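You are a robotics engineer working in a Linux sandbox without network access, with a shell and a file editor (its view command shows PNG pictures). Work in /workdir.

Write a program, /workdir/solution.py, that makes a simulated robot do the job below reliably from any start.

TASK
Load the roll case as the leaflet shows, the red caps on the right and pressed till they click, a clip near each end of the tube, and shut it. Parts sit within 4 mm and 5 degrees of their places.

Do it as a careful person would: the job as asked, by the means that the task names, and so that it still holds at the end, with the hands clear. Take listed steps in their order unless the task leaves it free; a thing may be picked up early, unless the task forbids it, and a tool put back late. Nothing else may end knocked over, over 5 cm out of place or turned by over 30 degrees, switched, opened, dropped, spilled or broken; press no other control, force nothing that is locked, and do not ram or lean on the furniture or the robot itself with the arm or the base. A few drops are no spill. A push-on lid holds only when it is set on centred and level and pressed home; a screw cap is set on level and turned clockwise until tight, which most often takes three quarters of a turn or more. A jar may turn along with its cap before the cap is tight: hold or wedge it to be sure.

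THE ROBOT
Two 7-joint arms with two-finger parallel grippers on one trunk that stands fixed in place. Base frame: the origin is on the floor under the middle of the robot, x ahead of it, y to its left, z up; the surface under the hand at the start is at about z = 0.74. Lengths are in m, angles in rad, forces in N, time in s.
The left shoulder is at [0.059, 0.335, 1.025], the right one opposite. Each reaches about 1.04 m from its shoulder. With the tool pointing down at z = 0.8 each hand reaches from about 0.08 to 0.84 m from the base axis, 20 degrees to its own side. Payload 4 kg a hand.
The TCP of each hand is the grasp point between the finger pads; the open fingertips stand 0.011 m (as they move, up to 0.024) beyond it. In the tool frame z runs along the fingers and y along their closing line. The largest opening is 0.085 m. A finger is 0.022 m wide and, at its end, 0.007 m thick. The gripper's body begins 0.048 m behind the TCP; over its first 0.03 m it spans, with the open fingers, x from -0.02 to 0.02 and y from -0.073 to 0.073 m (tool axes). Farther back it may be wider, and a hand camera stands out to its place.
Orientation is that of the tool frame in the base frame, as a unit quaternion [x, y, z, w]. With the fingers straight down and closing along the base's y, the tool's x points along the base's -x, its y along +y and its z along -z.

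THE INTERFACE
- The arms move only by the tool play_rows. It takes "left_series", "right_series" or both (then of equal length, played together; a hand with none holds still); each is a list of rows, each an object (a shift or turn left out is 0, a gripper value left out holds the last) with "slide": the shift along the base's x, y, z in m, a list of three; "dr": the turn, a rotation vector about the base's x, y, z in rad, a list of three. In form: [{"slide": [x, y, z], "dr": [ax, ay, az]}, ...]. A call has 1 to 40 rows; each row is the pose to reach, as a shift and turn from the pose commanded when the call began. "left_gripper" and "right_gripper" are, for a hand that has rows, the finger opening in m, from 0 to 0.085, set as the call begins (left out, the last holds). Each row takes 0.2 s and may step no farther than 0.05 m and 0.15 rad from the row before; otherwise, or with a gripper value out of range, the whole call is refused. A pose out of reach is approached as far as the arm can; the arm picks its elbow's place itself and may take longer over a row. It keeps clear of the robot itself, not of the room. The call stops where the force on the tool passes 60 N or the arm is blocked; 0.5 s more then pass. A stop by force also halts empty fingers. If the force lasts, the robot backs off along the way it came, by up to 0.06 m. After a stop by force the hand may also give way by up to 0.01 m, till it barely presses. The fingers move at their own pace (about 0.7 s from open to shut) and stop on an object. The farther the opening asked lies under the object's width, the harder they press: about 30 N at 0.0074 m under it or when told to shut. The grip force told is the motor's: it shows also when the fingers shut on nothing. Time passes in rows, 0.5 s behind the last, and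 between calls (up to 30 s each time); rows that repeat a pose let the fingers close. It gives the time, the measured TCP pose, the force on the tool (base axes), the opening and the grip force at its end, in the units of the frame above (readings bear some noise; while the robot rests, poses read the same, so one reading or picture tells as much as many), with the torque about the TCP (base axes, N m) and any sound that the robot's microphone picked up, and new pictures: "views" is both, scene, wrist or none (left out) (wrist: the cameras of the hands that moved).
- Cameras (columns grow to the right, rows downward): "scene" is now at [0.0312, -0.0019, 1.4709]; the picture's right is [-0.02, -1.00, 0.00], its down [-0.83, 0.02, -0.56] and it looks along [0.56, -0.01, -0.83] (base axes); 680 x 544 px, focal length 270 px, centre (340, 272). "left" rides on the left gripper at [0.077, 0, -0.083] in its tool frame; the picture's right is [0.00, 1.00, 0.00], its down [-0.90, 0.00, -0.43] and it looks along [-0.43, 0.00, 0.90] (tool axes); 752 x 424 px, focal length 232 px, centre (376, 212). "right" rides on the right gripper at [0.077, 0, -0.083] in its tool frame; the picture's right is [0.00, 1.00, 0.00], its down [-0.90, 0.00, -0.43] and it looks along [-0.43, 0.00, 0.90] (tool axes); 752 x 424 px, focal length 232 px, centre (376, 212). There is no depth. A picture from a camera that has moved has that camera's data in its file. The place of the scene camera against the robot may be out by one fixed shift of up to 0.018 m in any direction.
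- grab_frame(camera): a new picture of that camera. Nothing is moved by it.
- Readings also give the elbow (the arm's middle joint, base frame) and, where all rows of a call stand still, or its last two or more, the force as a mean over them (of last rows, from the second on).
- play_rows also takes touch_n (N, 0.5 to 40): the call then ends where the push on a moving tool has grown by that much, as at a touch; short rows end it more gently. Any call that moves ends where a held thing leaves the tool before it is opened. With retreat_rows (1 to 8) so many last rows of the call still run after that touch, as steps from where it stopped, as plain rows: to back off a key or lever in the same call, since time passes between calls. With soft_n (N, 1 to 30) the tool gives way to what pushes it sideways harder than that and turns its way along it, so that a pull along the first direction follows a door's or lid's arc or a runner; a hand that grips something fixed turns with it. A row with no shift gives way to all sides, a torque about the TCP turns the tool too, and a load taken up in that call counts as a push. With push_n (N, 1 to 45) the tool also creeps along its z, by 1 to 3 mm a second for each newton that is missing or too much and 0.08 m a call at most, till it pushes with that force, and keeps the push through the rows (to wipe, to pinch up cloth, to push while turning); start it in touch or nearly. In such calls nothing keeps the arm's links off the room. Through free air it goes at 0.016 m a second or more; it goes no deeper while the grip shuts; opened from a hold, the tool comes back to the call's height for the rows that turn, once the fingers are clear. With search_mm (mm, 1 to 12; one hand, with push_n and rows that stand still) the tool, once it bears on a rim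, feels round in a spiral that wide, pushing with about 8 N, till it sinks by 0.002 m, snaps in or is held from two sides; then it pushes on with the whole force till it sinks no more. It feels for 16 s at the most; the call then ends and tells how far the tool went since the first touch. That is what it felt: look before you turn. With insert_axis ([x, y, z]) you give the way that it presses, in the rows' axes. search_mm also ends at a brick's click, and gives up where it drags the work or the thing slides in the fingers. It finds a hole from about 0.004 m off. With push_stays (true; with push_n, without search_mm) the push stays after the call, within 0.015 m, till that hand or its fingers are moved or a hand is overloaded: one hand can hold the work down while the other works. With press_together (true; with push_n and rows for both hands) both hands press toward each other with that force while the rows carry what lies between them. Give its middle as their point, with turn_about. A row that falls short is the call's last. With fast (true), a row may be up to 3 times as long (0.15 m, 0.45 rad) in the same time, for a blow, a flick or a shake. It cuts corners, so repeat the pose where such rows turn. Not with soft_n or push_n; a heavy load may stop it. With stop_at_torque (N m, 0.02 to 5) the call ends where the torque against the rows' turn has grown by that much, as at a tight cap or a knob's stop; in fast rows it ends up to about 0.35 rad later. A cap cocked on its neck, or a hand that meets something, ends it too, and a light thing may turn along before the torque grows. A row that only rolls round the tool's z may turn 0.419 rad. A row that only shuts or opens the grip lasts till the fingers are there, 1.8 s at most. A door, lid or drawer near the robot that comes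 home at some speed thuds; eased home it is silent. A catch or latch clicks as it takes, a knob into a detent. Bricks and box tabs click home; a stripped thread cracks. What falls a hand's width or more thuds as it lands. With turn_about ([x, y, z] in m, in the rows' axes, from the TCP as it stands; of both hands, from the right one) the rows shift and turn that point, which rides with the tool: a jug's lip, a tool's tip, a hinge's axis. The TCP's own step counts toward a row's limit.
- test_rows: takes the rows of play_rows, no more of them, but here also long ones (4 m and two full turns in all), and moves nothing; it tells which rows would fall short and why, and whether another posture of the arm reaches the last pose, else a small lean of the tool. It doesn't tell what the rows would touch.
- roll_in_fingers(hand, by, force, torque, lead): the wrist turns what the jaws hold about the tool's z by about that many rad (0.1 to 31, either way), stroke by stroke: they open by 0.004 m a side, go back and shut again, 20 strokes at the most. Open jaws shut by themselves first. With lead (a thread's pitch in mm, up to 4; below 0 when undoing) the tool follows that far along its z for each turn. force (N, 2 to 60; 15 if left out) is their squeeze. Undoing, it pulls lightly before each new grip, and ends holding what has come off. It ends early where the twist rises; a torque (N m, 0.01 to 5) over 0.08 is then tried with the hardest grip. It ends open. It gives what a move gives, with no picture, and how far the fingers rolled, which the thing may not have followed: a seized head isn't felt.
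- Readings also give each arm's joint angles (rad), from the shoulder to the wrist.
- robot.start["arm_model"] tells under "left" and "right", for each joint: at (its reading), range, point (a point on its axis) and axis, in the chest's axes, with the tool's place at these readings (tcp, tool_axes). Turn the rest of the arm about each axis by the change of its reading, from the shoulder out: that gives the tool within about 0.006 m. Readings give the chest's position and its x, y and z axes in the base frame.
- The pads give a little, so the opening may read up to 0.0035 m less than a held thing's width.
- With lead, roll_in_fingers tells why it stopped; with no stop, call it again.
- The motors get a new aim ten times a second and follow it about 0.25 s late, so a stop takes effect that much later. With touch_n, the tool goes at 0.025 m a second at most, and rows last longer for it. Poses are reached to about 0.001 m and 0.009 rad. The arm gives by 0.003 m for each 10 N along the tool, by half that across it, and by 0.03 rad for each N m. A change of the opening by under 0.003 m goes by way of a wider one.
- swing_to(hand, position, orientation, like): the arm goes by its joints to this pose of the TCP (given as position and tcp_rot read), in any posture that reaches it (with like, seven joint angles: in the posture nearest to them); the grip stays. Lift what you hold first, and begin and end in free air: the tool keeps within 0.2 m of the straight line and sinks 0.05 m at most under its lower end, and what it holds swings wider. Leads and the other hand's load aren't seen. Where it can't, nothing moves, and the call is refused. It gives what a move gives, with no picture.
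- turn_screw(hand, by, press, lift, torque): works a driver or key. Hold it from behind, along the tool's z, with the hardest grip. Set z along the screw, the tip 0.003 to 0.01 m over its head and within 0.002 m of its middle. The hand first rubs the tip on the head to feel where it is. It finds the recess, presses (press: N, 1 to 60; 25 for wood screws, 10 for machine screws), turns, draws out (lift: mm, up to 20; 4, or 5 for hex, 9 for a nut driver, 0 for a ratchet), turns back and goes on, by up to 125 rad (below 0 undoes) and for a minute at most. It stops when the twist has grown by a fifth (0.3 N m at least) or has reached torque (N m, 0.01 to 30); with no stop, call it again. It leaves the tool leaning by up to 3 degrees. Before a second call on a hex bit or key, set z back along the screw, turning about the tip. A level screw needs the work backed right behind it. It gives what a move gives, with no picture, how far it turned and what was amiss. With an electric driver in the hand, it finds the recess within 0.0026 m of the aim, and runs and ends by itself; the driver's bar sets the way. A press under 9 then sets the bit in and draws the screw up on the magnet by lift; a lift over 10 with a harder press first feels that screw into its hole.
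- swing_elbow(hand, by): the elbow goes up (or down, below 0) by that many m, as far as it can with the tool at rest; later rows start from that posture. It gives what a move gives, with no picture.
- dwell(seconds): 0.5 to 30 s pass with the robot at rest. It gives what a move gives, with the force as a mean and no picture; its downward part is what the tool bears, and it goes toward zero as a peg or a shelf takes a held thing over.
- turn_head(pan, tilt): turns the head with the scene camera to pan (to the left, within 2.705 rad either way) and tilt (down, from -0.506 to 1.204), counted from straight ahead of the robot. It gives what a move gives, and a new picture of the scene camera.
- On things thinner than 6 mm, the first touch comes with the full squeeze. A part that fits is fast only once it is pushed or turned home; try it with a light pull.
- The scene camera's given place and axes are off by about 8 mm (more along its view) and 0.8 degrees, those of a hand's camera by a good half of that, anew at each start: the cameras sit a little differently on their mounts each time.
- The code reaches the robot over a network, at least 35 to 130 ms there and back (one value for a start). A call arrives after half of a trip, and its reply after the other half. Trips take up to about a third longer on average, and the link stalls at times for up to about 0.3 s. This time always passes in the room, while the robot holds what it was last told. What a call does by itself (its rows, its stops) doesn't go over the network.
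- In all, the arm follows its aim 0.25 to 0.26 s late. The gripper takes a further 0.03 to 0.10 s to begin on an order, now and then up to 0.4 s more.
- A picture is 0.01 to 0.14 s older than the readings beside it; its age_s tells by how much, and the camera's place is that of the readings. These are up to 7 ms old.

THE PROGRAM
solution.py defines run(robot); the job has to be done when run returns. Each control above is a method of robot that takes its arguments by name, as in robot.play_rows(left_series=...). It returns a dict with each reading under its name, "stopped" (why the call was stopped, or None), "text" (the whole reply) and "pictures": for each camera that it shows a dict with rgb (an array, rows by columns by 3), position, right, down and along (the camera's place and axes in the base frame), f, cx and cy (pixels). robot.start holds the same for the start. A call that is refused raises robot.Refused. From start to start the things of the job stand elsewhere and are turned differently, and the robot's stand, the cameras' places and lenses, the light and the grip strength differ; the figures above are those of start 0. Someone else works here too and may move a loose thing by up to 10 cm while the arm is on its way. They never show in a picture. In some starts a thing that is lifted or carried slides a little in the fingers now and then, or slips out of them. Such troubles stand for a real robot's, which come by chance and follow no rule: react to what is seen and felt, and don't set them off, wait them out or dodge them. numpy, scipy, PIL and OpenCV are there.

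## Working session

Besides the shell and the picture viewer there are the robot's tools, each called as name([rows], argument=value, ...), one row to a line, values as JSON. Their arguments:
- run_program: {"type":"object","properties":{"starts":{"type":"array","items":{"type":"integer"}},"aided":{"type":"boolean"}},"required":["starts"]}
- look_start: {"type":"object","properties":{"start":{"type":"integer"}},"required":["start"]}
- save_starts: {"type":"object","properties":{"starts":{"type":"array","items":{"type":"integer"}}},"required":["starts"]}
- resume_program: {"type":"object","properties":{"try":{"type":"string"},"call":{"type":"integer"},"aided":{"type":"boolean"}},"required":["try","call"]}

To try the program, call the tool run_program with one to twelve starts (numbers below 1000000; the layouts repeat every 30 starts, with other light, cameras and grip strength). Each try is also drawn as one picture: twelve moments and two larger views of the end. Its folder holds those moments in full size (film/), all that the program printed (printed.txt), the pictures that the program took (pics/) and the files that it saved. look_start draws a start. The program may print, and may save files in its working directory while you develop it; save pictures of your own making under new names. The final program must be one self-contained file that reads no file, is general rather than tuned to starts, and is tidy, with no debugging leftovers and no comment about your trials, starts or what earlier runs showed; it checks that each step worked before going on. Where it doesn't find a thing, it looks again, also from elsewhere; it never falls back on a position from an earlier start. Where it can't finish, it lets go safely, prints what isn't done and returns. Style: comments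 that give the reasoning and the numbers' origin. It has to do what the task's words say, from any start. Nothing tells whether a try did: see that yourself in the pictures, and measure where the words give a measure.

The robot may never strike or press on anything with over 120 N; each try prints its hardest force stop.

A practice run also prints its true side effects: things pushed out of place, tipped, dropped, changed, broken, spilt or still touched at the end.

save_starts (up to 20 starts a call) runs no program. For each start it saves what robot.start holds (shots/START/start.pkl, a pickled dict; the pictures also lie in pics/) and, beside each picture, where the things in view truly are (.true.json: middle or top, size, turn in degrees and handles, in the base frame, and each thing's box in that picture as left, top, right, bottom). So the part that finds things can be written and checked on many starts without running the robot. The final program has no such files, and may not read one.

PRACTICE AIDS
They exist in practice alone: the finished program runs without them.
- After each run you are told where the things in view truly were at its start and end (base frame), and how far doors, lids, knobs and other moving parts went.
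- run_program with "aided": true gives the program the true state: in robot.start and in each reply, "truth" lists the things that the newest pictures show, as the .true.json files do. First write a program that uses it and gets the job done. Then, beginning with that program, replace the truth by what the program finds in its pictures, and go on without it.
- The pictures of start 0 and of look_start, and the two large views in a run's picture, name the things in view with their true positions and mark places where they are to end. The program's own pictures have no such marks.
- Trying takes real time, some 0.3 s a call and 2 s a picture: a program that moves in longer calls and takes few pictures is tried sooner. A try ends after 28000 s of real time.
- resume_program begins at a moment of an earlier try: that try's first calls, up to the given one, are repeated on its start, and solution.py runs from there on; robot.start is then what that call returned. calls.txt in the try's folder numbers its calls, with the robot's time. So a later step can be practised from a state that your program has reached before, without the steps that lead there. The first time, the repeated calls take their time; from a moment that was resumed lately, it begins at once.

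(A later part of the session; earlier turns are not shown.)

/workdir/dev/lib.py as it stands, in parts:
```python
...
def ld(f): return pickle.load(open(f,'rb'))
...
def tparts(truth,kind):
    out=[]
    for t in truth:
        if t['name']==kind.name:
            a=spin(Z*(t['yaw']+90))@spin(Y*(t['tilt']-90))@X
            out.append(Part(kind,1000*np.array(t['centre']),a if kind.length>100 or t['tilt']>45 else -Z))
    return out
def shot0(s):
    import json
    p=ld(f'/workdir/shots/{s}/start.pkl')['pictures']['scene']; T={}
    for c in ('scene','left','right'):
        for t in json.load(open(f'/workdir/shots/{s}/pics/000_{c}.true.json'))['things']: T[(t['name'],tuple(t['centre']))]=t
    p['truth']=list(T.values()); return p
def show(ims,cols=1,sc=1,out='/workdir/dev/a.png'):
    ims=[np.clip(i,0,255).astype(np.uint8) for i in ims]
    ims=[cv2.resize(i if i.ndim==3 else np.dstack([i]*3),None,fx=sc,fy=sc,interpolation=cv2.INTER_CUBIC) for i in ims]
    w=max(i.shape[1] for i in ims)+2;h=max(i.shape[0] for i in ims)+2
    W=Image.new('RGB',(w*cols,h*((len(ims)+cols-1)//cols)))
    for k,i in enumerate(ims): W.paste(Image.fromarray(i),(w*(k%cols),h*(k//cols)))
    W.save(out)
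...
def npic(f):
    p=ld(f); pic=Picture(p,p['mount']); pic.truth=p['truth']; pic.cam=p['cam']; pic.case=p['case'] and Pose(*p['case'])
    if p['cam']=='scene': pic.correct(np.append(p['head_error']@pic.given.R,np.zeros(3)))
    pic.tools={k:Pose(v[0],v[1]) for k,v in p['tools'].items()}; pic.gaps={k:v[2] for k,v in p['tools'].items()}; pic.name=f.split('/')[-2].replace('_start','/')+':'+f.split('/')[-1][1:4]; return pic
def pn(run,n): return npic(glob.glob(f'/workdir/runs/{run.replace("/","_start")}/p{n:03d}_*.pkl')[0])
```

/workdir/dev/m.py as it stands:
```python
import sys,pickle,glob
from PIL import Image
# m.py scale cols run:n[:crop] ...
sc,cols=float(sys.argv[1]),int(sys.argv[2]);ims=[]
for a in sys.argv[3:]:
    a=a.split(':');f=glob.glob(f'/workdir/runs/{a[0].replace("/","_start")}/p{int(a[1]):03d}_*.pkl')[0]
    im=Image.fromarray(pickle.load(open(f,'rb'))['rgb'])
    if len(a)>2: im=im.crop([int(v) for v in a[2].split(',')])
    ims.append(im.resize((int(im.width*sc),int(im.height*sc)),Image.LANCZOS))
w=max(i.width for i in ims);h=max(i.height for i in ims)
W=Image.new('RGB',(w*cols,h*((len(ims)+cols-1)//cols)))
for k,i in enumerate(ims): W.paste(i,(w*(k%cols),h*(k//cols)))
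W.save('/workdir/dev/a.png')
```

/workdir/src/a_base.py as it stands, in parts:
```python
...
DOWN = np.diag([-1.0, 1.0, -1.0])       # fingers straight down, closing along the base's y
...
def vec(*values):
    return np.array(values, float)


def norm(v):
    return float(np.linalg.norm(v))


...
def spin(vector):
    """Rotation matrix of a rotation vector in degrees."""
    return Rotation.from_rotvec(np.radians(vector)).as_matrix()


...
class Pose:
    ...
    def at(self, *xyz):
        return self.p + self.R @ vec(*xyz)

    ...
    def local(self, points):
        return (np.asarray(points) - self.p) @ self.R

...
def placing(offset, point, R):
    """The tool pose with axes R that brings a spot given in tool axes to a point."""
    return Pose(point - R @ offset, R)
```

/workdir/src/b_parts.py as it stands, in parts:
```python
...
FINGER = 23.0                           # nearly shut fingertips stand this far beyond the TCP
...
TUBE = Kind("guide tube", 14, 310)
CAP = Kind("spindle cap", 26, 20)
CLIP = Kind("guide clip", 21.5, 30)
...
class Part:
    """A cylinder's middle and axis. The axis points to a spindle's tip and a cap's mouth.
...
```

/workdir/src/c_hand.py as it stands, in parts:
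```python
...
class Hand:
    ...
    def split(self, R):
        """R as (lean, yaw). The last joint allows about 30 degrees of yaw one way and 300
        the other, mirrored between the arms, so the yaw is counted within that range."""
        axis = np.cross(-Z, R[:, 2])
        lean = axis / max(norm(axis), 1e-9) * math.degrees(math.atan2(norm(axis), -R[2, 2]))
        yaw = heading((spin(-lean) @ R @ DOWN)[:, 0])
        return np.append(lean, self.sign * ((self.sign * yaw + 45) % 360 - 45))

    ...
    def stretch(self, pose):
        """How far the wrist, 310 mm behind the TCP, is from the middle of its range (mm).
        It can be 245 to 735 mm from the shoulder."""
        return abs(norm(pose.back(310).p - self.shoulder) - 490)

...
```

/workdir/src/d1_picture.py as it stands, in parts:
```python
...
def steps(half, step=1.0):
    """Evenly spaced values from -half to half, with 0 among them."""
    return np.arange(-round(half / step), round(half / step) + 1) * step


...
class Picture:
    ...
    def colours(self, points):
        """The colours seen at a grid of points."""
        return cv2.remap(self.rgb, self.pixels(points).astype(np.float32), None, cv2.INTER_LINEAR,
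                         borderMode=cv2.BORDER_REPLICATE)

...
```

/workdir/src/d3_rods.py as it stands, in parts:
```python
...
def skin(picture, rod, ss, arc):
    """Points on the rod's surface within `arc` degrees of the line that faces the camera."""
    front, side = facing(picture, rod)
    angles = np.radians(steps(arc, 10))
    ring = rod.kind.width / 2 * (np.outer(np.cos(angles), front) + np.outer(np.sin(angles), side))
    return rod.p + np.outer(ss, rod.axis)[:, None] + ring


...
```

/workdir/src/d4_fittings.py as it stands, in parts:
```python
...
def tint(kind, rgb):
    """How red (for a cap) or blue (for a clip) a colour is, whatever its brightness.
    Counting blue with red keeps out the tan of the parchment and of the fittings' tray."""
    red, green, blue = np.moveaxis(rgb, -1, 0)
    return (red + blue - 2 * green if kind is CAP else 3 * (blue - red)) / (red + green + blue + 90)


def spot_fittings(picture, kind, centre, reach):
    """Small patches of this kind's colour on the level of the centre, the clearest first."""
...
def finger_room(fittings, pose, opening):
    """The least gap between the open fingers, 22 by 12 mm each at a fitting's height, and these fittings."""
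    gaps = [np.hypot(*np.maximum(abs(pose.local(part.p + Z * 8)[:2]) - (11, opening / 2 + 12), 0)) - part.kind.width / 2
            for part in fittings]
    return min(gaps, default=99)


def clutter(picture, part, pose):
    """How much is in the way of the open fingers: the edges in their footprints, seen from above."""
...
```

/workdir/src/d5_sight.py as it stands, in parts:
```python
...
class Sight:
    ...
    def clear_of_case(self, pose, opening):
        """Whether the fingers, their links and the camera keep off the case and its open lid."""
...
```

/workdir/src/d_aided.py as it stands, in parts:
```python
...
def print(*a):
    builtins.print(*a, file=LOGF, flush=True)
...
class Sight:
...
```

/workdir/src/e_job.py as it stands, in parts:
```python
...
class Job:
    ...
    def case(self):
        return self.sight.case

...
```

View /workdir/dev/a.png

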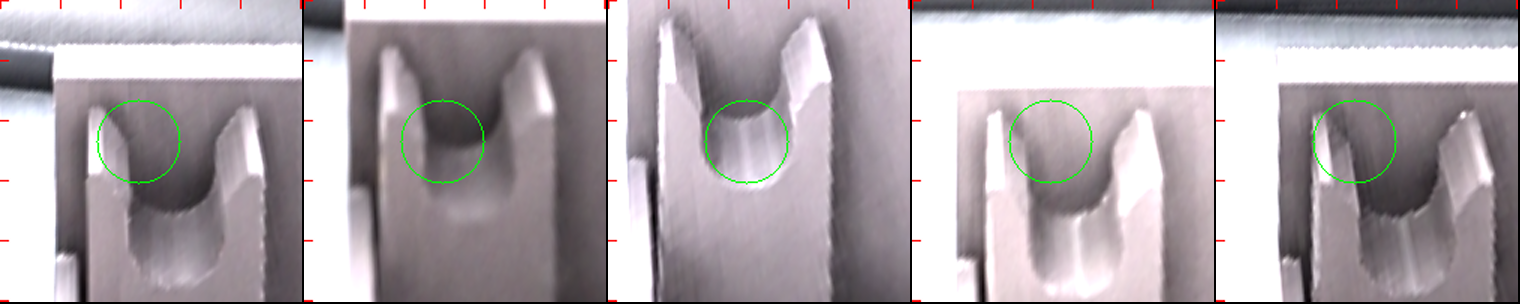

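```bash
cd /workdir; grep -nE "^!!|STEP fit|SEE fitting g|SEE clips|SEE held g" runs/035_start70/log.txt | cut -c1-150 | head -30
```

```text
839:STEP fit_tube # 833
862:STEP fit_clip -1 # 857
887:SEE held guide tube [ 0.2 -0.  18. ] [ 1.5 -0.  18.5] tilt 0.1 err [ 0.6 -0.3  0.3]
898:SEE clips [] true []
924:SEE fitting guide clip [196.3 104.5 758.5] [0.8 0.6 0. ] err [-0.7 -0.5  0.5] 1.14
982:SEE held guide tube [ 1.5 -0.  18.5] [14.4 -0.  18.9] tilt 0.1 err [-13.6   0.    0.5]
995:SEE clips [] true []
996:!! the clip is not on the tube
999:STEP fit_clip -1 # 992
1016:SEE held guide tube [14.4 -0.  18.9] [29.4 -0.  19.4] tilt 0.2 err [1.1 0.3 0.1]
1029:SEE clips [] true []
1055:SEE fitting guide clip [226.9  73.1 760. ] [-0. -0. -1.] err [-0.1 -0.9  1. ] 1.14
1102:SEE held guide tube [29.4 -0.  19.4] [27.8  0.  17.9] tilt -0.3 err [-0.7  0.  -0.7]
1115:SEE clips [109.8] true [110.8]
1116:STEP fit_clip 1 # 1109
1137:SEE held guide tube [27.8  0.  17.9] [28.1  0.  19. ] tilt 0.3 err [ 0.1 -0.2  0.2]
1150:SEE clips [-112.7] true [-112.2]
1156:!! no guide clip is in sight
1159:STEP fit_clip 1 # 1148
1176:SEE held guide tube [28.1  0.  19. ] [28.9  0.  18.3] tilt 0.3 err [-0.1  0.4 -0.7]
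1189:SEE clips [-113.2] true [-112.2]
1195:!! no guide clip is in sight
1198:STEP fit_clip 1 # 1183
1215:SEE held guide tube [28.9  0.  18.3] [28.5  0.  18.9] tilt -0.1 err [-0.3 -0.6 -0.2]
1227:SEE clips [-112.7] true [-112.2]
1233:!! no guide clip is in sight
1236:STEP fit_clip 1 # 1217
1253:SEE held guide tube [28.5  0.  18.9] [29.4  0.  17.2] tilt 0.8 err [ 1.2 -0.3 -1.4]
1267:SEE clips [-111.7] true [-113.8]
1273:!! no guide clip is in sight
```

```bash
cd /workdir; sed -n 920,982p runs/035_start70/log.txt | sed -E "s/, /,/g; s/  +/ /g; s/ q\[[^]]*\]//; s/\. / /g; s/stopped in row ([0-9]+) \([a-z]+ hand\): the force on the tool changed.*/TOUCH/" | cut -c1-170 | grep -v swing_elbow; ls runs/035_start70/p08* | tr '\n' ' '
```

```text
l #916 1099.1 [220 150 928.] F[-0.7,0.9,-0.4] g85.2 s97
l #918 1102.3 [220 151 848.] F[0.9,0.0,-0.2] g85.2 s42
 pic 85 left fittingnear
SEE fitting guide clip [196.3 104.5 758.5] [0.8 0.6 0 ] err [-0.7 -0.5 0.5] 1.14
 test left row 19,20,21,22,23,24,25,26,27 (row 19: the arm would meet the robot's body; short by 0.005 m and 0.105 rad; no clear posture reache
 test left row 23,24 (row 23: the arm would meet the robot's body; short by 0.004 m and 0.122 rad; another posture of the arm reaches the last pose)
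l #923 1103.9 [232 151 844.] F[0.8,-0.6,-0.2] g85.2 s58
l #924 1105.4 [253 153 835.] F[0.6,-0.3,-0.3] g85.2 s82
l #925 1106.5 [264 155 831.] F[0.0,1.1,-0.7] g85.2 s87
l #926 1107.5 [227 125 796.] F[-0.3,-0.1,-0.1] g32.0 s86
l #927 1108.5 [224 125 791.] F[0.3,0.3,-0.2] g32.0 s86
l #928 1109.4 [223 124 792.] F[-0.3,-0.5,0.2] g32.0 s87
l #929 1110.4 [224 125 792.] F[0.3,0.1,-1.1] g32.0 s87
 pic 86 left confirm
l #931 1112.2 [206 113 773.] F[0.7,0.7,0.7] g32.0 s85
l #932 1113.2 [206 113 773.] F[-0.3,0.3,0.6] g20.1 s85
l #933 1114.1 [207 111 863.] F[0.3,0.9,0.0] g20.1 s88 HOLD ide clip [-3.8 -0.4 18.2] t76
l #934 1115.9 [266 258 974.] F[-0.3,0.9,1.0] g20.1 s90 HOLD ide clip [-4 -0.3 17.6] t91
l #936 1119.5 [ 324 411 1017.] F[0.4,-0.2,-0.7] g20.1 s50 HOLD ide clip [-3.8 0.1 17.4] t106
l #937 1121.2 [ 398 599 1066.] F[-0.1,0.2,-0.2] g20.1 s57 HOLD ide clip [-3.7 0.6 17.4] t125
r #938 1123.3 [ 506 -171 946.] F[-0.5,0.4,-0.4] g13.6 s39 HOLD ide tube [ 0.9 0.4 17.9] t90
r #939 1124.2 [ 498 -133 945.] F[-0.1,-0.5,-0.7] g13.6 s40 HOLD ide tube [ 0.9 -0.2 18.4] t90
l #941 1126.2 [ 421 407 1035.] F[0.3,-0.5,0.2] g20.1 s49 HOLD ide clip [-4.3 0 17.8] t109
l #942 1127.9 [445 210 997.] F[0.2,-0.3,0.7] g20.1 s45 HOLD ide clip [-3.6 -0.6 17.3] t86
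l #943 1129.5 [468 50 934.] F[-0.2,0.0,0.6] g20.1 s47 HOLD ide clip [-3.9 -0.3 17.9] t75
l #944 1130.5 [467 52 944.] F[-0.7,0.2,0.3] g20.1 s47 HOLD ide clip [-3.7 0.3 18.2] t76
l #945 1131.4 [466 52 942.] F[0.4,0.8,-0.2] g20.1 s47 HOLD ide clip [-3.5 0 18 ] t75
l #946 1132.4 [468 50 943.] F[0.1,0.0,1.1] g20.1 s46 HOLD ide clip [-4.2 -0.4 17.7] t76
l #947 1133.3 [467 51 942.] F[-0.6,-0.3,0.3] g20.1 s46 HOLD ide clip [-3.8 -0.3 18 ] t76
l #948 1134.9 [467 44 942.] F[0.8,-0.6,0.3] g20.1 s46 HOLD ide clip [-3.8 -0.1 17.3] t76 TOUCH
l #949 1135.7 [467 49 943.] F[0.3,0.9,0.1] g20.1 s47 HOLD ide clip [-3.9 -0.2 17.4] t76
l #950 1137.3 [471 42 944.] F[-0.6,0.3,-0.6] g20.1 s47 HOLD ide clip [-4 0.4 18 ] t75 TOUCH
l #951 1138.1 [469 46 944.] F[0.4,-0.4,0.1] g20.1 s47 HOLD ide clip [-4 -0.1 18 ] t75
l #952 1140.0 [469 39 941.] F[-0.3,0.3,-0.2] g20.1 s46 HOLD ide clip [-3.6 0.3 17.9] t76 TOUCH
l #953 1140.7 [468 45 942.] F[-0.9,-0.2,-1.4] g20.1 s46 HOLD ide clip [-4 -0.2 17.7] t76
l #954 1142.9 [471 37 942.] F[-0.6,0.8,0.5] g20.1 s46 HOLD ide clip [-3.7 0.1 18.1] t76 TOUCH
l #955 1143.6 [469 42 942.] F[-0.5,-0.1,0.1] g20.1 s46 HOLD ide clip [-4.4 0.6 15.8] t75
l #956 1145.4 [466 34 941.] F[0.1,-0.5,-0.8] g20.1 s46 HOLD ide clip [-4.5 -0.3 15.4] t75
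l #957 1146.5 [474 -0 938.] F[-3.0,21.0,-1.2] g20.1 s43 HOLD ide clip [-4.8 0.4 13.3] t88
l #958 1147.5 [476 -9 941.] F[-4.4,22.5,-0.6] g20.1 s44 HOLD ide clip [-5.3 -0 13.2] t88
l #959 1148.5 [476 -11 940.] F[-5.6,23.6,-0.2] g20.1 s44 HOLD ide clip [-5 0.3 12.5] t88
l #960 1149.4 [476 -22 943.] F[-0.2,-0.1,0.0] g33.5 s46 HOLD spindle [-148.8 -7.6 68.1] t90 heard: thud
l #961 1150.4 [459 65 945.] F[0.5,0.0,0.6] g33.5 s50
l #962 1152.3 [440 263 994.] F[-0.2,0.1,0.6] g33.5 s38
l #963 1154.3 [ 407 522 1049.] F[0.1,0.4,0.2] g33.5 s34
l #964 1156.0 [ 400 602 1067.] F[0.3,-0.2,0.8] g33.5 s34
r #965 1156.8 [ 501 -142 944.] F[0.3,0.1,-0.2] g13.6 s40 HOLD ide tube [28 -0.1 18.4] t89
l #967 1159.0 [ 388 463 1064.] F[-0.4,0.0,-0.8] g33.5 s19
l #969 1161.6 [ 383 390 1064.] F[-0.4,0.0,-0.1] g33.5 s41
l #970 1162.6 [ 378 316 1062.] F[0.0,0.1,-0.8] g33.5 s32
l #972 1164.6 [ 373 280 1060.] F[0.2,-0.4,0.5] g33.5 s36
l #973 1165.5 [ 371 246 1058.] F[-0.4,0.0,-0.3] g33.5 s27
l #975 1167.9 [ 366 176 1057.] F[0.9,0.8,0.5] g33.5 s26
l #977 1170.6 [ 360 70 1055.] F[-0.1,-0.5,0.4] g33.5 s37
l #978 1172.3 [ 397 -28 1013.] F[-0.1,0.0,-0.1] g33.5 s39
 pic 87 left heldrod
SEE held guide tube [ 1.5 -0 18.5] [14.4 -0 18.9] tilt 0.1 err [-13.6 0 0.5]
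runs/035_start70/p080_right_rodamong.pkl runs/035_start70/p081_right_confirm.pkl runs/035_start70/p082_left_heldrod.pkl runs/035_start70/p083_scene_fitting.pkl runs/035_start70/p084_left_fittingnear.pkl runs/035_start70/p085_left_fittingnear.pkl runs/035_start70/p086_left_confirm.pkl runs/035_start70/p087_left_heldrod.pkl runs/035_start70/p088_left_heldrod.pkl runs/035_start70/p089_scene_fitting.pkl 
```

```bash
cd /workdir; python dev/m.py 1 2 035/70:83 035/70:84 035/70:85 035/70:86; python - <<'E'
exec(open('/workdir/dev/lib.py').read())
for f in sorted(glob.glob('/workdir/runs/035_start70/p*scene*.pkl'))[::3]:
    p=ld(f); print(f[-28:],[(np.round(1000*np.array(t['centre'])).tolist(),t['tilt']) for t in p['truth'] if t['name']=='guide clip'])
p=shot0(10); print([(t['name'],np.round(1000*np.array(t['centre'])).tolist(),t['tilt']) for t in p['truth'] if 'c' in t['name']])
E
```

```text
tart70/p001_scene_survey.pkl [([263.0, 136.0, 759.0], 0), ([259.0, 90.0, 759.0], 0)]
art70/p083_scene_fitting.pkl [([197.0, 105.0, 758.0], 75), ([227.0, 74.0, 759.0], 0)]Traceback (most recent call last):
  File "<stdin>", line 4, in <module>
KeyError: 'tilt'
```

View /workdir/dev/a.png

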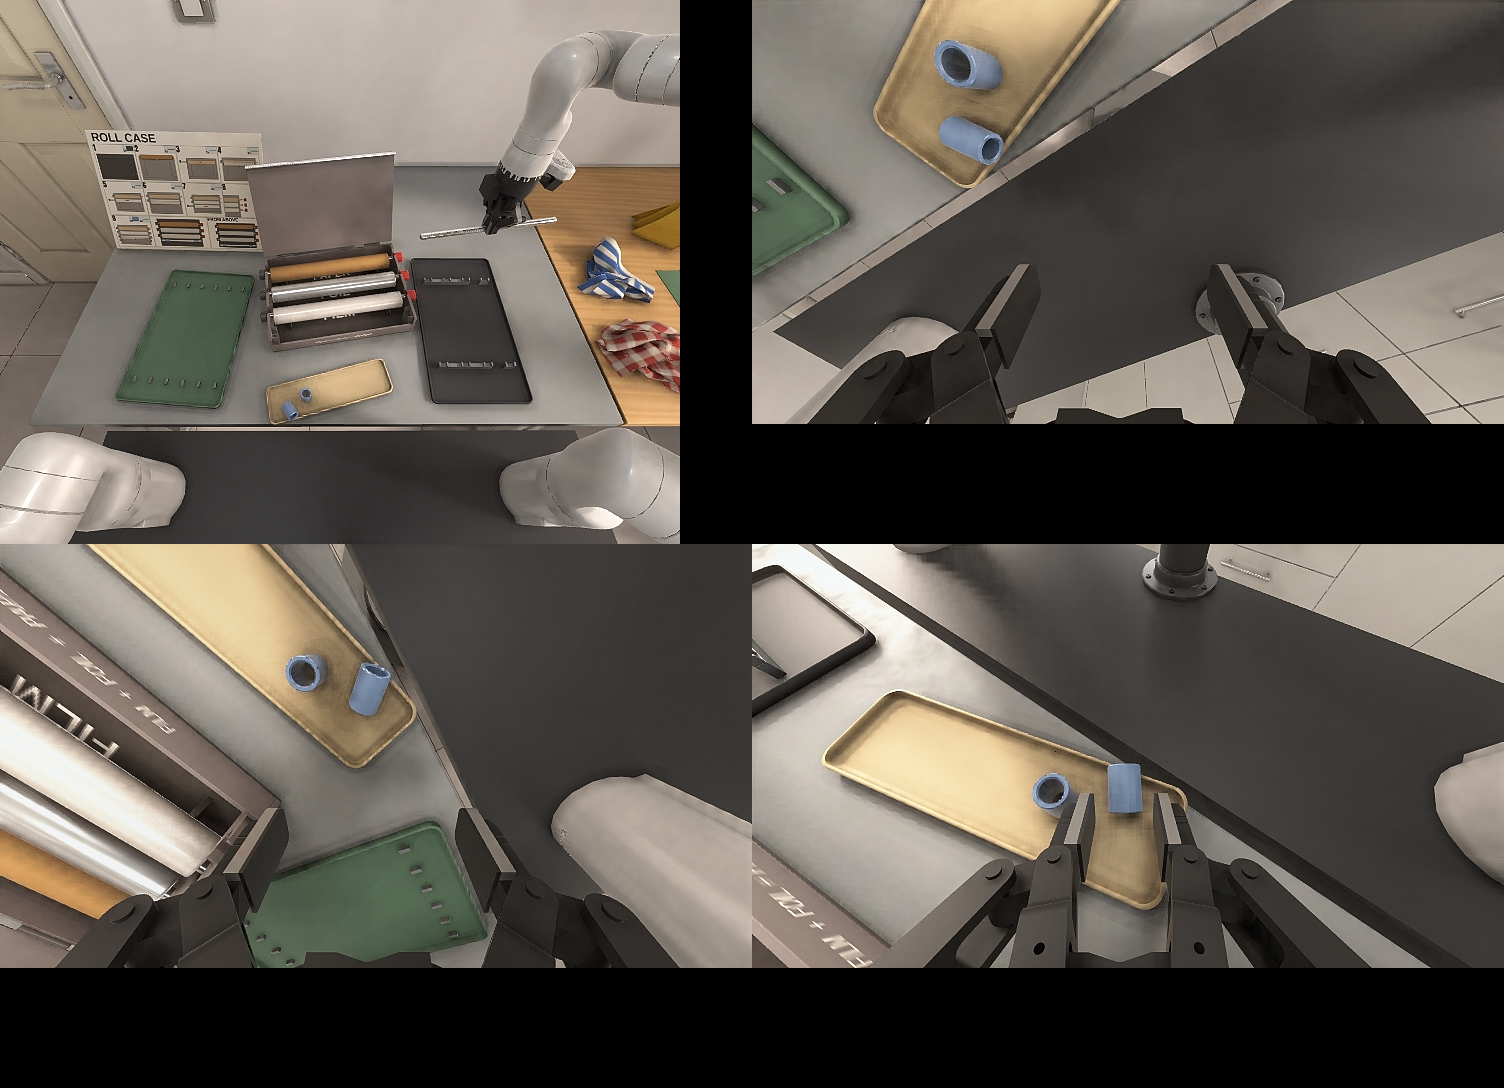

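```bash
cd /workdir; python - <<'E'
exec(open('/workdir/dev/lib.py').read())
last=None
for f in sorted(glob.glob('/workdir/runs/035_start70/p*.pkl')):
    p=ld(f); 
    s=[(t['name'][:10],np.round(1000*np.array(t['centre'])).tolist(),t.get('yaw') if 'tray' in t['name'] else t.get('tilt')) for t in p['truth'] if t['name'] in('guide clip',) or ('tray' in t['name'] and t['centre'][0]<0.32)]
    if s and s!=last: print(f.split('/')[-1],s)
    last=s or last
E
cat runs/035_start70/printed.txt | head -30
```

```text
p001_scene_survey.pkl [('guide clip', [263.0, 136.0, 759.0], 0), ('guide clip', [259.0, 90.0, 759.0], 0)]
p003_right_viewsofprint.pkl [('guide clip', [263.0, 136.0, 759.0], 0), ('guide clip', [259.0, 90.0, 759.0], 0), ('fittings t', [256.0, 40.0, 745.0], -94.0)]
p016_left_rodamong.pkl [('guide clip', [263.0, 136.0, 759.0], 0), ('guide clip', [259.0, 90.0, 759.0], 0)]
p019_right_heldrod.pkl [('guide clip', [263.0, 136.0, 759.0], 0), ('guide clip', [259.0, 90.0, 759.0], 0), ('fittings t', [256.0, 40.0, 745.0], -94.0)]
p023_right_rodamong.pkl [('guide clip', [263.0, 136.0, 759.0], 0), ('guide clip', [259.0, 90.0, 759.0], 0)]
p025_left_confirm.pkl [('guide clip', [263.0, 136.0, 759.0], 0), ('guide clip', [259.0, 90.0, 759.0], 0), ('fittings t', [256.0, 40.0, 745.0], -94.0)]
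p027_scene_checkcase.pkl [('guide clip', [263.0, 136.0, 759.0], 0), ('guide clip', [259.0, 90.0, 759.0], 0)]
p033_left_confirm.pkl [('guide clip', [263.0, 136.0, 759.0], 0), ('guide clip', [259.0, 90.0, 759.0], 0), ('fittings t', [256.0, 40.0, 745.0], -94.0)]
p038_right_rodamong.pkl [('guide clip', [263.0, 136.0, 759.0], 0), ('guide clip', [259.0, 90.0, 759.0], 0)]
p040_left_confirm.pkl [('guide clip', [263.0, 136.0, 759.0], 0), ('guide clip', [259.0, 90.0, 759.0], 0), ('fittings t', [256.0, 40.0, 745.0], -94.0)]
p042_scene_checkcase.pkl [('guide clip', [263.0, 136.0, 759.0], 0), ('guide clip', [259.0, 90.0, 759.0], 0)]
p043_right_laid.pkl [('guide clip', [263.0, 136.0, 759.0], 0), ('guide clip', [259.0, 90.0, 759.0], 0), ('fittings t', [256.0, 40.0, 745.0], -94.0)]
p046_left_rodamong.pkl [('guide clip', [263.0, 136.0, 759.0], 0), ('guide clip', [259.0, 90.0, 759.0], 0)]
p048_left_confirm.pkl [('guide clip', [263.0, 136.0, 759.0], 0), ('guide clip', [259.0, 90.0, 759.0], 0), ('fittings t', [256.0, 40.0, 745.0], -94.0)]
p053_right_rodamong.pkl [('guide clip', [263.0, 136.0, 759.0], 0), ('guide clip', [259.0, 90.0, 759.0], 0)]
p056_right_heldrod.pkl [('guide clip', [263.0, 136.0, 759.0], 0), ('guide clip', [259.0, 90.0, 759.0], 0), ('fittings t', [256.0, 40.0, 745.0], -94.0)]
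p073_right_fittingnear.pkl [('guide clip', [197.0, 105.0, 758.0], 75), ('guide clip', [227.0, 74.0, 759.0], 0), ('fittings t', [240.0, 26.0, 745.0], -75.0)]
p079_right_rodamong.pkl [('guide clip', [197.0, 105.0, 758.0], 75), ('guide clip', [227.0, 74.0, 759.0], 0)]
p082_left_heldrod.pkl [('guide clip', [197.0, 105.0, 758.0], 75), ('guide clip', [227.0, 74.0, 759.0], 0), ('fittings t', [240.0, 27.0, 745.0], -75.0)]
p083_scene_fitting.pkl [('guide clip', [197.0, 105.0, 758.0], 75), ('guide clip', [227.0, 74.0, 759.0], 0)]
p084_left_fittingnear.pkl [('guide clip', [197.0, 105.0, 758.0], 75), ('guide clip', [227.0, 74.0, 759.0], 0), ('fittings t', [240.0, 27.0, 745.0], -75.0)]
p087_left_heldrod.pkl [('guide clip', [453.0, 11.0, 756.0], 90), ('guide clip', [227.0, 74.0, 759.0], 0), ('fittings t', [240.0, 27.0, 745.0], -75.0)]
p089_scene_fitting.pkl [('guide clip', [453.0, 11.0, 756.0], 90), ('guide clip', [227.0, 74.0, 759.0], 0)]
p091_left_fittingnear.pkl [('guide clip', [453.0, 11.0, 756.0], 90), ('guide clip', [227.0, 74.0, 759.0], 0), ('fittings t', [240.0, 27.0, 745.0], -75.0)]
p094_left_heldrod.pkl [('guide clip', [453.0, 11.0, 756.0], 90), ('guide clip', [485.0, -33.0, 925.0], 91), ('fittings t', [240.0, 27.0, 745.0], -75.0)]
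p095_left_heldrod.pkl [('guide clip', [453.0, 11.0, 756.0], 90), ('guide clip', [518.0, -254.0, 926.0], 90), ('fittings t', [240.0, 27.0, 745.0], -75.0)]
p099_left_heldrod.pkl [('guide clip', [453.0, 11.0, 756.0], 90), ('guide clip', [514.0, -254.0, 924.0], 91), ('fittings t', [240.0, 27.0, 745.0], -75.0)]
p103_left_heldrod.pkl [('guide clip', [453.0, 11.0, 756.0], 90), ('guide clip', [519.0, -253.0, 923.0], 91), ('fittings t', [240.0, 27.0, 745.0], -75.0)]
p107_left_heldrod.pkl [('guide clip', [453.0, 11.0, 756.0], 90), ('guide clip', [518.0, -255.0, 923.0], 90), ('fittings t', [240.0, 27.0, 745.0], -75.0)]
p113_right_rodamong.pkl [('guide clip', [453.0, 11.0, 756.0], 90), ('guide clip', [483.0, -370.0, 770.0], 88)]
p118_left_rodamong.pkl [('guide clip', [453.0, 11.0, 756.0], 90), ('guide clip', [483.0, -370.0, 770.0], 88), ('fittings t', [240.0, 27.0, 745.0], -75.0)]
p121_right_rodamong.pkl [('guide clip', [453.0, 11.0, 756.0], 90), ('guide clip', [483.0, -370.0, 770.0], 88)]
p130_left_rodamong.pkl [('guide clip', [453.0, 11.0, 756.0], 90), ('guide clip', [483.0, -370.0, 770.0], 88), ('fittings t', [240.0, 27.0, 745.0], -75.0)]
p133_right_rodamong.pkl [('guide clip', [453.0, 11.0, 756.0], 90), ('guide clip', [483.0, -370.0, 770.0], 88)]
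p142_left_rodamong.pkl [('guide clip', [453.0, 11.0, 756.0], 90), ('guide clip', [483.0, -370.0, 770.0], 88), ('fittings t', [240.0, 27.0, 745.0], -75.0)]
p145_right_rodamong.pkl [('guide clip', [453.0, 11.0, 756.0], 90), ('guide clip', [483.0, -370.0, 770.0], 88)]
the clip is not on the tube
no guide clip is in sight
no guide clip is in sight
no guide clip is in sight
no guide clip is in sight
no guide clip is in sight
no guide tube is in sight
no guide tube is in sight
no guide tube is in sight
Not done: put the clips on the tube and lay it in; set the clips' places; centre the rolls; shut the lid
```

```bash
cd /workdir; a=$(grep -n "STEP press_cap" runs/035_start70/log.txt | head -1 | cut -d: -f1); b=$(grep -n "pic 73 " runs/035_start70/log.txt | cut -d: -f1); sed -n ${a},${b}p runs/035_start70/log.txt | sed -E "s/, /,/g; s/  +/ /g; s/ q\[[^]]*\]//; s/\. / /g; s/stopped in row ([0-9]+) \([a-z]+ hand\): the force on the tool changed.*/TOUCH/" | cut -c1-130 | grep -vE "swing_elbow|fitcase" | awk '!/^l /' | head -90; ls runs/035_start70/p0[67]* | tr '\n' ' '
```

```text
STEP press_cap 79.0 # 649
 pic 60 scene fitting
r #651 804.5 [ 401 -599 1070.] F[-1.6,0.3,-0.2] g85.1 s62
r #653 806.1 [ 350 -449 1008.] F[-0.2,0.2,0.7] g85.1 s61
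r #654 807.1 [ 325 -374 976.] F[-0.1,0.0,0.4] g85.1 s58
r #655 808.0 [ 302 -297 946.] F[-0.3,1.2,1.0] g85.1 s52
r #656 809.4 [ 293 -258 843.] F[-0.7,-0.7,0.5] g85.1 s47
 pic 61 right fittingnear
r #658 810.4 [ 292 -256 935.] F[-0.2,-0.7,-0.5] g85.1 s49
r #660 812.2 [ 302 -194 894.] F[0.0,-1.3,0.6] g85.1 s31
r #662 814.3 [ 302 -196 852.] F[0.7,-0.4,-0.1] g85.1 s45
 pic 62 right fittingnear
SEE fitting spindle cap [ 278.8 -147.1 749.5] [-0 -0 -1.] err [ 0.8 -1.1 -0.5] 1.24
r #665 816.0 [ 290 -144 853.] F[-0.3,-0.2,-0.2] g85.1 s38
r #666 817.1 [ 278 -106 856.] F[0.7,0.0,0.2] g85.1 s36
r #667 818.2 [ 278 -128 800.] F[0.4,-0.1,0.2] g37.7 s36
r #668 819.2 [ 279 -127 798.] F[0.2,0.7,-1.0] g37.7 s36
 pic 63 right confirm
r #670 821.0 [ 280 -138 771.] F[-0.6,0.2,0.4] g37.7 s36
r #671 822.0 [ 280 -138 771.] F[0.0,-0.3,-0.9] g26.0 s36
r #672 823.1 [ 277 -135 857.] F[0.4,0.7,-0.9] g26.0 s35 HOLD ndle cap [ 0.2 -0.3 21.8] t0
r #674 824.2 [ 324 -149 867.] F[0.1,0.3,0.2] g26.0 s36 HOLD ndle cap [-0.3 -0.4 22.2] t14
r #675 825.2 [ 370 -164 872.] F[0.8,0.3,-0.7] g26.0 s44 HOLD ndle cap [ 0.2 -0.1 22.3] t28
r #676 826.2 [ 417 -181 880.] F[1.0,-0.1,-0.4] g26.0 s55 HOLD ndle cap [-0 -0.7 21.8] t42
r #677 827.5 [ 508 -209 892.] F[0.8,-0.6,0.1] g26.0 s79 HOLD ndle cap [ 0.3 -0.1 21.6] t69
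r #678 829.1 [ 570 -193 853.] F[-0.1,-0.1,-0.1] g26.0 s94 HOLD ndle cap [-0 0.3 21.8] t90
 pic 64 scene checkcase
r #680 831.3 [ 568 -188 792.] F[0.4,-0.1,0.1] g26.0 s93 HOLD ndle cap [ 0.5 0.1 22.4] t90
r #687 840.6 [ 570 -191 794.] F[0.3,-0.1,-1.1] g26.0 s94 HOLD ndle cap [-0.3 -0.2 22.3] t90
r #688 841.5 [ 571 -190 792.] F[0.6,-0.1,-0.8] g26.0 s93 HOLD ndle cap [ 0 -0.2 22.5] t89
r #689 842.5 [ 570 -191 793.] F[-0.3,0.6,-0.7] g26.0 s94 HOLD ndle cap [ 0.8 -0.5 21.9] t90
r #690 843.3 [ 570 -191 793.] F[-0.7,-1.0,-0.2] g26.0 s93 HOLD ndle cap [ 0.8 -0.5 21.8] t90
r #691 845.0 [ 569 -168 793.] F[6.0,-5.1,-1.6] g26.0 s92 HOLD ndle cap [ 0.1 -0.1 22.3] t90
r #692 845.9 [ 568 -164 794.] F[7.1,-1.5,-1.6] g26.0 s92 HOLD ndle cap [-0.3 -0.4 22.2] t90
r #693 846.9 [ 568 -164 794.] F[6.5,-6.3,-0.8] g26.0 s92 HOLD ndle cap [-0.3 -0.4 22.2] t90
r #694 847.8 [ 568 -164 794.] F[7.0,-10.8,-2.8] g26.0 s92 HOLD ndle cap [-0.3 -0.4 22.3] t89
r #695 848.6 [ 569 -167 794.] F[3.3,1.4,-1.4] g26.0 s93 HOLD ndle cap [ 0.3 0.3 22.1] t89
r #696 850.1 [ 570 -191 794.] F[0.6,0.5,-0.6] g26.0 s93 HOLD ndle cap [ 0.5 0.3 21.7] t90
r #697 850.8 [ 569 -190 796.] F[-0.2,-0.5,-0.4] g26.0 s93 HOLD ndle cap [ 0.1 0.5 21.8] t90
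r #698 852.5 [ 569 -166 796.] F[6.0,-0.5,-1.7] g26.0 s93 HOLD ndle cap [ 0.1 0.3 21.6] t90
r #699 853.5 [ 569 -164 796.] F[5.9,-3.9,-0.6] g26.0 s93 HOLD ndle cap [ 0.6 0.3 21.8] t90 heard: snap
r #701 855.6 [ 569 -164 796.] F[0.4,0.4,-1.2] g35.9 s93 HOLD ndle cap [-3 0.1 23.3] t90
r #702 856.5 [ 570 -205 816.] F[-0.5,0.4,-0.8] g35.9 s93
r #707 864.3 [ 525 -314 972.] F[0.2,-0.1,0.2] g35.9 s84
r #708 866.1 [ 432 -528 1047.] F[0.7,-0.2,0.5] g35.9 s72
r #710 868.7 [ 400 -599 1071.] F[0.4,-0.2,-1.0] g35.9 s42
 pic 65 scene followcase
STEP press_cap 21.0 # 711
 pic 66 scene fitting
r #713 872.2 [ 400 -599 1071.] F[0.5,-0.3,1.0] g85.0 s42
r #715 873.7 [ 337 -441 1027.] F[0.0,0.0,-1.2] g85.0 s27
r #717 876.2 [ 305 -363 1002.] F[-0.2,-0.4,0.1] g85.0 s37
r #718 877.2 [ 273 -283 978.] F[-0.1,0.3,-0.8] g85.0 s25
r #720 879.5 [ 258 -242 968.] F[0.7,-0.1,-0.5] g85.0 s37
r #721 880.2 [ 243 -202 958.] F[0.9,0.7,0.7] g85.0 s30
r #723 883.3 [ 212 -124 846.] F[-0.3,-0.7,-0.1] g85.0 s30
 pic 67 right fittingnear
r #726 885.8 [ 209 -124 934.] F[-0.7,0.1,-1.1] g85.0 s47
r #728 887.5 [299 -74 855.] F[-0.8,0.5,0.4] g85.0 s52
 pic 68 right fittingnear
SEE fitting spindle cap [273.2 -26.7 753.6] [-0 -0 -1.] err [ 0.2 -0.7 -0.4] 1.16
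r #731 889.7 [277 2 859.] F[-1.0,-0.2,0.2] g85.0 s46
r #732 890.5 [273 16 859.] F[0.4,-0.3,0.4] g85.0 s45
r #733 892.0 [272 -6 804.] F[0.0,0.2,-0.1] g37.7 s44
r #734 892.9 [273 -7 803.] F[0.1,-0.1,-0.3] g37.7 s44
 pic 69 right confirm
r #736 894.8 [274 -17 775.] F[0.0,-0.6,0.9] g37.7 s45
r #737 895.9 [274 -16 775.] F[-1.6,0.3,1.6] g26.1 s45
r #738 896.9 [273 -18 863.] F[0.5,-0.6,-0.3] g26.1 s44 HOLD ndle cap [-1.4 -0.8 22.3] t4
r #740 898.1 [332 -72 874.] F[0.2,-0.6,-1.1] g26.1 s47 HOLD ndle cap [-2 -0.5 23 ] t21
r #741 899.1 [ 368 -105 880.] F[0.7,0.4,-1.0] g26.1 s53 HOLD ndle cap [-1.2 0 23.2] t34
r #742 900.2 [ 408 -141 884.] F[-0.2,-0.5,-0.5] g26.1 s67 HOLD ndle cap [-1.7 0.3 22.5] t48
r #743 901.3 [ 464 -191 894.] F[-0.5,0.8,0.5] g26.1 s87 HOLD ndle cap [-1.8 -0.9 22.9] t69
r #744 902.9 [ 514 -204 850.] F[0.8,0.9,0.1] g26.1 s101 HOLD ndle cap [-1.9 -0.1 23.1] t89
 pic 70 scene checkcase
r #746 905.0 [ 514 -200 792.] F[-0.2,0.7,-0.2] g26.1 s102 HOLD ndle cap [-1.2 -0.5 22.9] t89
r #753 914.4 [ 513 -200 795.] F[-0.7,-0.3,-0.3] g26.1 s102 HOLD ndle cap [-1.3 -0.4 22.7] t89
r #754 915.2 [ 513 -200 795.] F[0.0,-0.3,0.0] g26.1 s102 HOLD ndle cap [-1.2 -0.3 22.5] t89
r #755 916.9 [ 513 -175 794.] F[3.2,-4.4,0.3] g25.5 s101 HOLD ndle cap [-1.7 -0.6 22 ] t90 heard: snap
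r #757 918.6 [ 510 -172 794.] F[-0.4,-0.7,0.8] g36.3 s101 HOLD ndle cap [-2.1 2 20.7] t90
r #758 919.6 [ 515 -218 812.] F[0.5,0.7,-0.6] g36.3 s102
r #763 926.2 [ 480 -332 972.] F[-0.2,0.1,0.0] g36.3 s93
r #764 927.9 [ 411 -564 1058.] F[0.2,-0.5,-0.6] g36.3 s74
r #766 930.3 [ 401 -603 1072.] F[-0.8,0.4,-0.1] g36.3 s46
 pic 71 scene followcase
STEP press_cap -37.0 # 767
 pic 72 scene fitting
r #769 933.7 [ 401 -603 1072.] F[-0.7,0.9,0.2] g85.0 s45
r #771 935.2 [ 330 -456 1029.] F[0.2,0.5,0.4] g85.0 s33
r #773 937.5 [ 295 -378 1010.] F[0.6,0.7,0.7] g85.0 s40
runs/035_start70/p061_right_fittingnear.pkl runs/035_start70/p062_right_fittingnear.pkl runs/035_start70/p063_right_confirm.pkl runs/035_start70/p067_right_fittingnear.pkl runs/035_start70/p068_right_fittingnear.pkl runs/035_start70/p069_right_confirm.pkl runs/035_start70/p073_right_fittingnear.pkl runs/035_start70/p074_right_fittingnear.pkl runs/035_start70/p075_right_confirm.pkl runs/035_start70/p079_right_rodamong.pkl 
```

```bash
cd /workdir; python - <<'E'
exec(open('/workdir/dev/lib.py').read())
for n in (56,61,62,63,67,68,69,73,74,75):
    p=pn('035/70',n)
    print(n,[(t['name'][:12],np.round(1000*np.array(t['centre'])).astype(int).tolist(),t.get('yaw') if 'tray' in t['name'] else t.get('tilt')) for t in p.truth if t['name'] in('guide clip','spindle cap','fittings tray') and t['centre'][0]<0.35])
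E
python dev/m.py 0.66 3 035/70:61 035/70:62 035/70:63 035/70:67 035/70:68 035/70:69 035/70:73 035/70:74 035/70:75
```

```text
56 [('guide clip', [263, 136, 759], 0), ('guide clip', [259, 90, 759], 0), ('spindle cap', [256, 40, 754], 0), ('spindle cap', [273, -26, 754], 0), ('spindle cap', [278, -146, 750], 0), ('fittings tra', [256, 40, 745], -94.0)]
61 [('guide clip', [263, 136, 759], 0), ('guide clip', [259, 90, 759], 0), ('spindle cap', [256, 40, 754], 0), ('spindle cap', [273, -26, 754], 0), ('spindle cap', [278, -146, 750], 0), ('fittings tra', [256, 40, 745], -94.0)]
62 [('guide clip', [263, 136, 759], 0), ('guide clip', [259, 90, 759], 0), ('spindle cap', [256, 40, 754], 0), ('spindle cap', [273, -26, 754], 0), ('spindle cap', [278, -146, 750], 0), ('fittings tra', [256, 40, 745], -94.0)]
63 [('guide clip', [263, 136, 759], 0), ('guide clip', [259, 90, 759], 0), ('spindle cap', [256, 40, 754], 0), ('spindle cap', [273, -26, 754], 0), ('spindle cap', [278, -146, 750], 0), ('fittings tra', [256, 40, 745], -94.0)]
67 [('guide clip', [263, 136, 759], 0), ('guide clip', [259, 90, 759], 0), ('spindle cap', [256, 40, 754], 0), ('spindle cap', [273, -26, 754], 0), ('fittings tra', [256, 40, 745], -94.0)]
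68 [('guide clip', [263, 136, 759], 0), ('guide clip', [259, 90, 759], 0), ('spindle cap', [256, 40, 754], 0), ('spindle cap', [273, -26, 754], 0), ('fittings tra', [256, 40, 745], -94.0)]
69 [('guide clip', [263, 136, 759], 0), ('guide clip', [259, 90, 759], 0), ('spindle cap', [256, 40, 754], 0), ('spindle cap', [273, -26, 754], 0), ('fittings tra', [256, 40, 745], -94.0)]
73 [('guide clip', [197, 105, 758], 75), ('guide clip', [227, 74, 759], 0), ('spindle cap', [219, 18, 757], 90), ('fittings tra', [240, 26, 745], -75.0)]
74 [('guide clip', [197, 105, 758], 75), ('guide clip', [227, 74, 759], 0), ('spindle cap', [219, 18, 757], 90), ('fittings tra', [240, 26, 745], -75.0)]
75 [('guide clip', [197, 105, 758], 75), ('guide clip', [227, 74, 759], 0), ('spindle cap', [219, 18, 757], 90), ('fittings tra', [240, 26, 745], -75.0)]
```

View /workdir/dev/a.png

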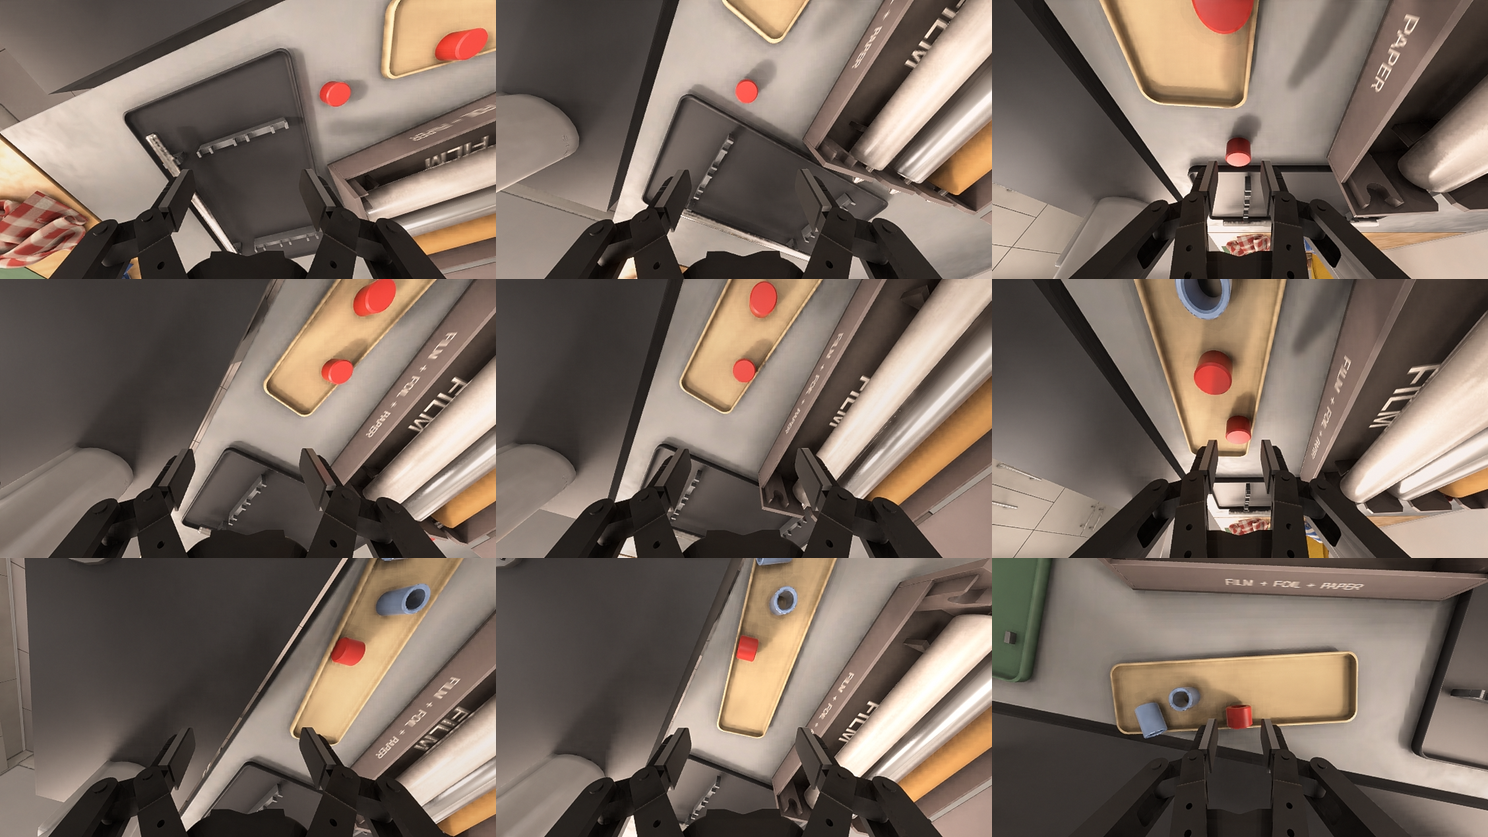

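```bash
cd /workdir; cat > dev/t24.py <<'E'
exec(open('/workdir/dev/lib.py').read())
exec(open('/workdir/src/c_hand.py').read())
p=shot0(10); print([(t['name'],np.round(1000*np.array(t.get('centre'))).tolist(),t.get('size')) for t in p['truth'] if 'cap' in t['name'] or 'fitt' in t['name']])
pic=pn('035/70',68)
part=Part(CAP,vec(273.2,-26.7,753.6),-Z)
class H(Hand):
    def __init__(s): s.sign=-1; s.shoulder=vec(59,-335,1025)
hand=H(); S=Sight(None,None,None); S.case=pic.case
others=[o for sort in (CAP,CLIP) for o in spot_fittings(pic,sort,part.p,70) if o.score>0.09 and norm(o.p-part.p)>15]
for yaw in range(-20,290,10):
    pose=placing(Z*FINGER,part.p,spin(Z*yaw*-1)@spin(Y*-22)@DOWN)
    print(yaw,round(clutter(pic,part,pose),3),round(finger_room(others,pose,37),1),round(hand.stretch(pose)),S.clear_of_case(pose,37))
E
python dev/t24.py
```

```text
[('spindle cap', [256.0, 40.0, 754.0], [0.026, 0.026, 0.02]), ('spindle cap', [273.0, -26.0, 754.0], [0.026, 0.026, 0.02]), ('spindle cap', [278.0, -146.0, 750.0], [0.026, 0.026, 0.02])]
-20 0.196 22.5 205 True
-10 0.192 22.5 187 True
0 0.14 20.6 167 True
10 0.208 18.9 146 True
20 0.22 18.9 124 True
30 0.217 20.6 103 True
40 0.25 24.0 82 True
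50 0.274 25.9 63 True
60 0.289 23.2 45 True
70 0.233 22.2 30 True
80 0.163 22.9 16 True
90 0.118 25.1 5 True
100 0.158 26.3 3 True
110 0.179 24.2 8 True
120 0.193 20.7 11 False
130 0.21 18.9 11 False
140 0.207 18.9 8 False
150 0.194 20.5 3 False
160 0.196 22.5 6 False
170 0.192 22.5 17 False
180 0.14 21.4 30 False
190 0.208 21.6 46 False
200 0.22 21.9 64 False
210 0.217 22.1 83 False
220 0.25 24.0 103 False
230 0.274 27.6 125 True
240 0.289 28.1 146 True
250 0.233 25.8 168 True
260 0.163 24.9 188 True
270 0.118 25.3 205 True
280 0.158 26.3 220 True
```

```bash
cd /workdir; cat > dev/t25.py <<'E'
exec(open('/workdir/dev/lib.py').read())
import matplotlib; matplotlib.use('Agg'); import matplotlib.pyplot as plt
fig,ax=plt.subplots(4,2,figsize=(15,9)); ax=ax.ravel(); k=0; ims=[]
for run in ('035/77','035/72','035/64','035/76','035/73','035/69','035/71'):
    for f in sorted(glob.glob(f'/workdir/runs/{run.replace("/","_start")}/p*_laid.pkl')):
        p=npic(f); T=tparts(p.truth,TUBE)
        if not T or abs(p.case.local(T[0].p)[0]+90)>5 : continue
        tube=Part(TUBE,p.case.at(-90,0,51.5),p.case.R[:,1])
        ss=steps(170,0.5); pts=skin(p,Part(CLIP,tube.p,tube.axis),ss,30); c=p.colours(pts).mean(1)
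        ax[k].plot(ss,tint(CLIP,c),'k'); 
        for i,col in enumerate('rgb'): ax[k].plot(ss,c[:,i]/400,col,lw=0.5)
        ax[k].set_title(p.name); k+=1
        ims.append(p.rgb[60:250,150:620]); break
plt.tight_layout(); plt.savefig('/workdir/dev/b.png'); show(ims,3,1)
E
python dev/t25.py; grep "SEE clips" runs/035_start77/log.txt
```

```text
SEE clips [] true []
SEE clips [113.3] true [113.3]
SEE clips [-112.2] true [-113.9]
SEE clips [-110.2  113.8] true [-113.4, 113.7]
SEE clips [] true [-114.2, 113.0]
SEE clips [] true [-114.2, 112.9]
SEE clips [] true [-113.9, 113.2]
SEE clips [] true [-114.1, 113.0]Traceback (most recent call last):
  File "/workdir/dev/t25.py", line 2, in <module>
    import matplotlib; matplotlib.use('Agg'); import matplotlib.pyplot as plt
    ^^^^^^^^^^^^^^^^^
ModuleNotFoundError: No module named 'matplotlib'
```

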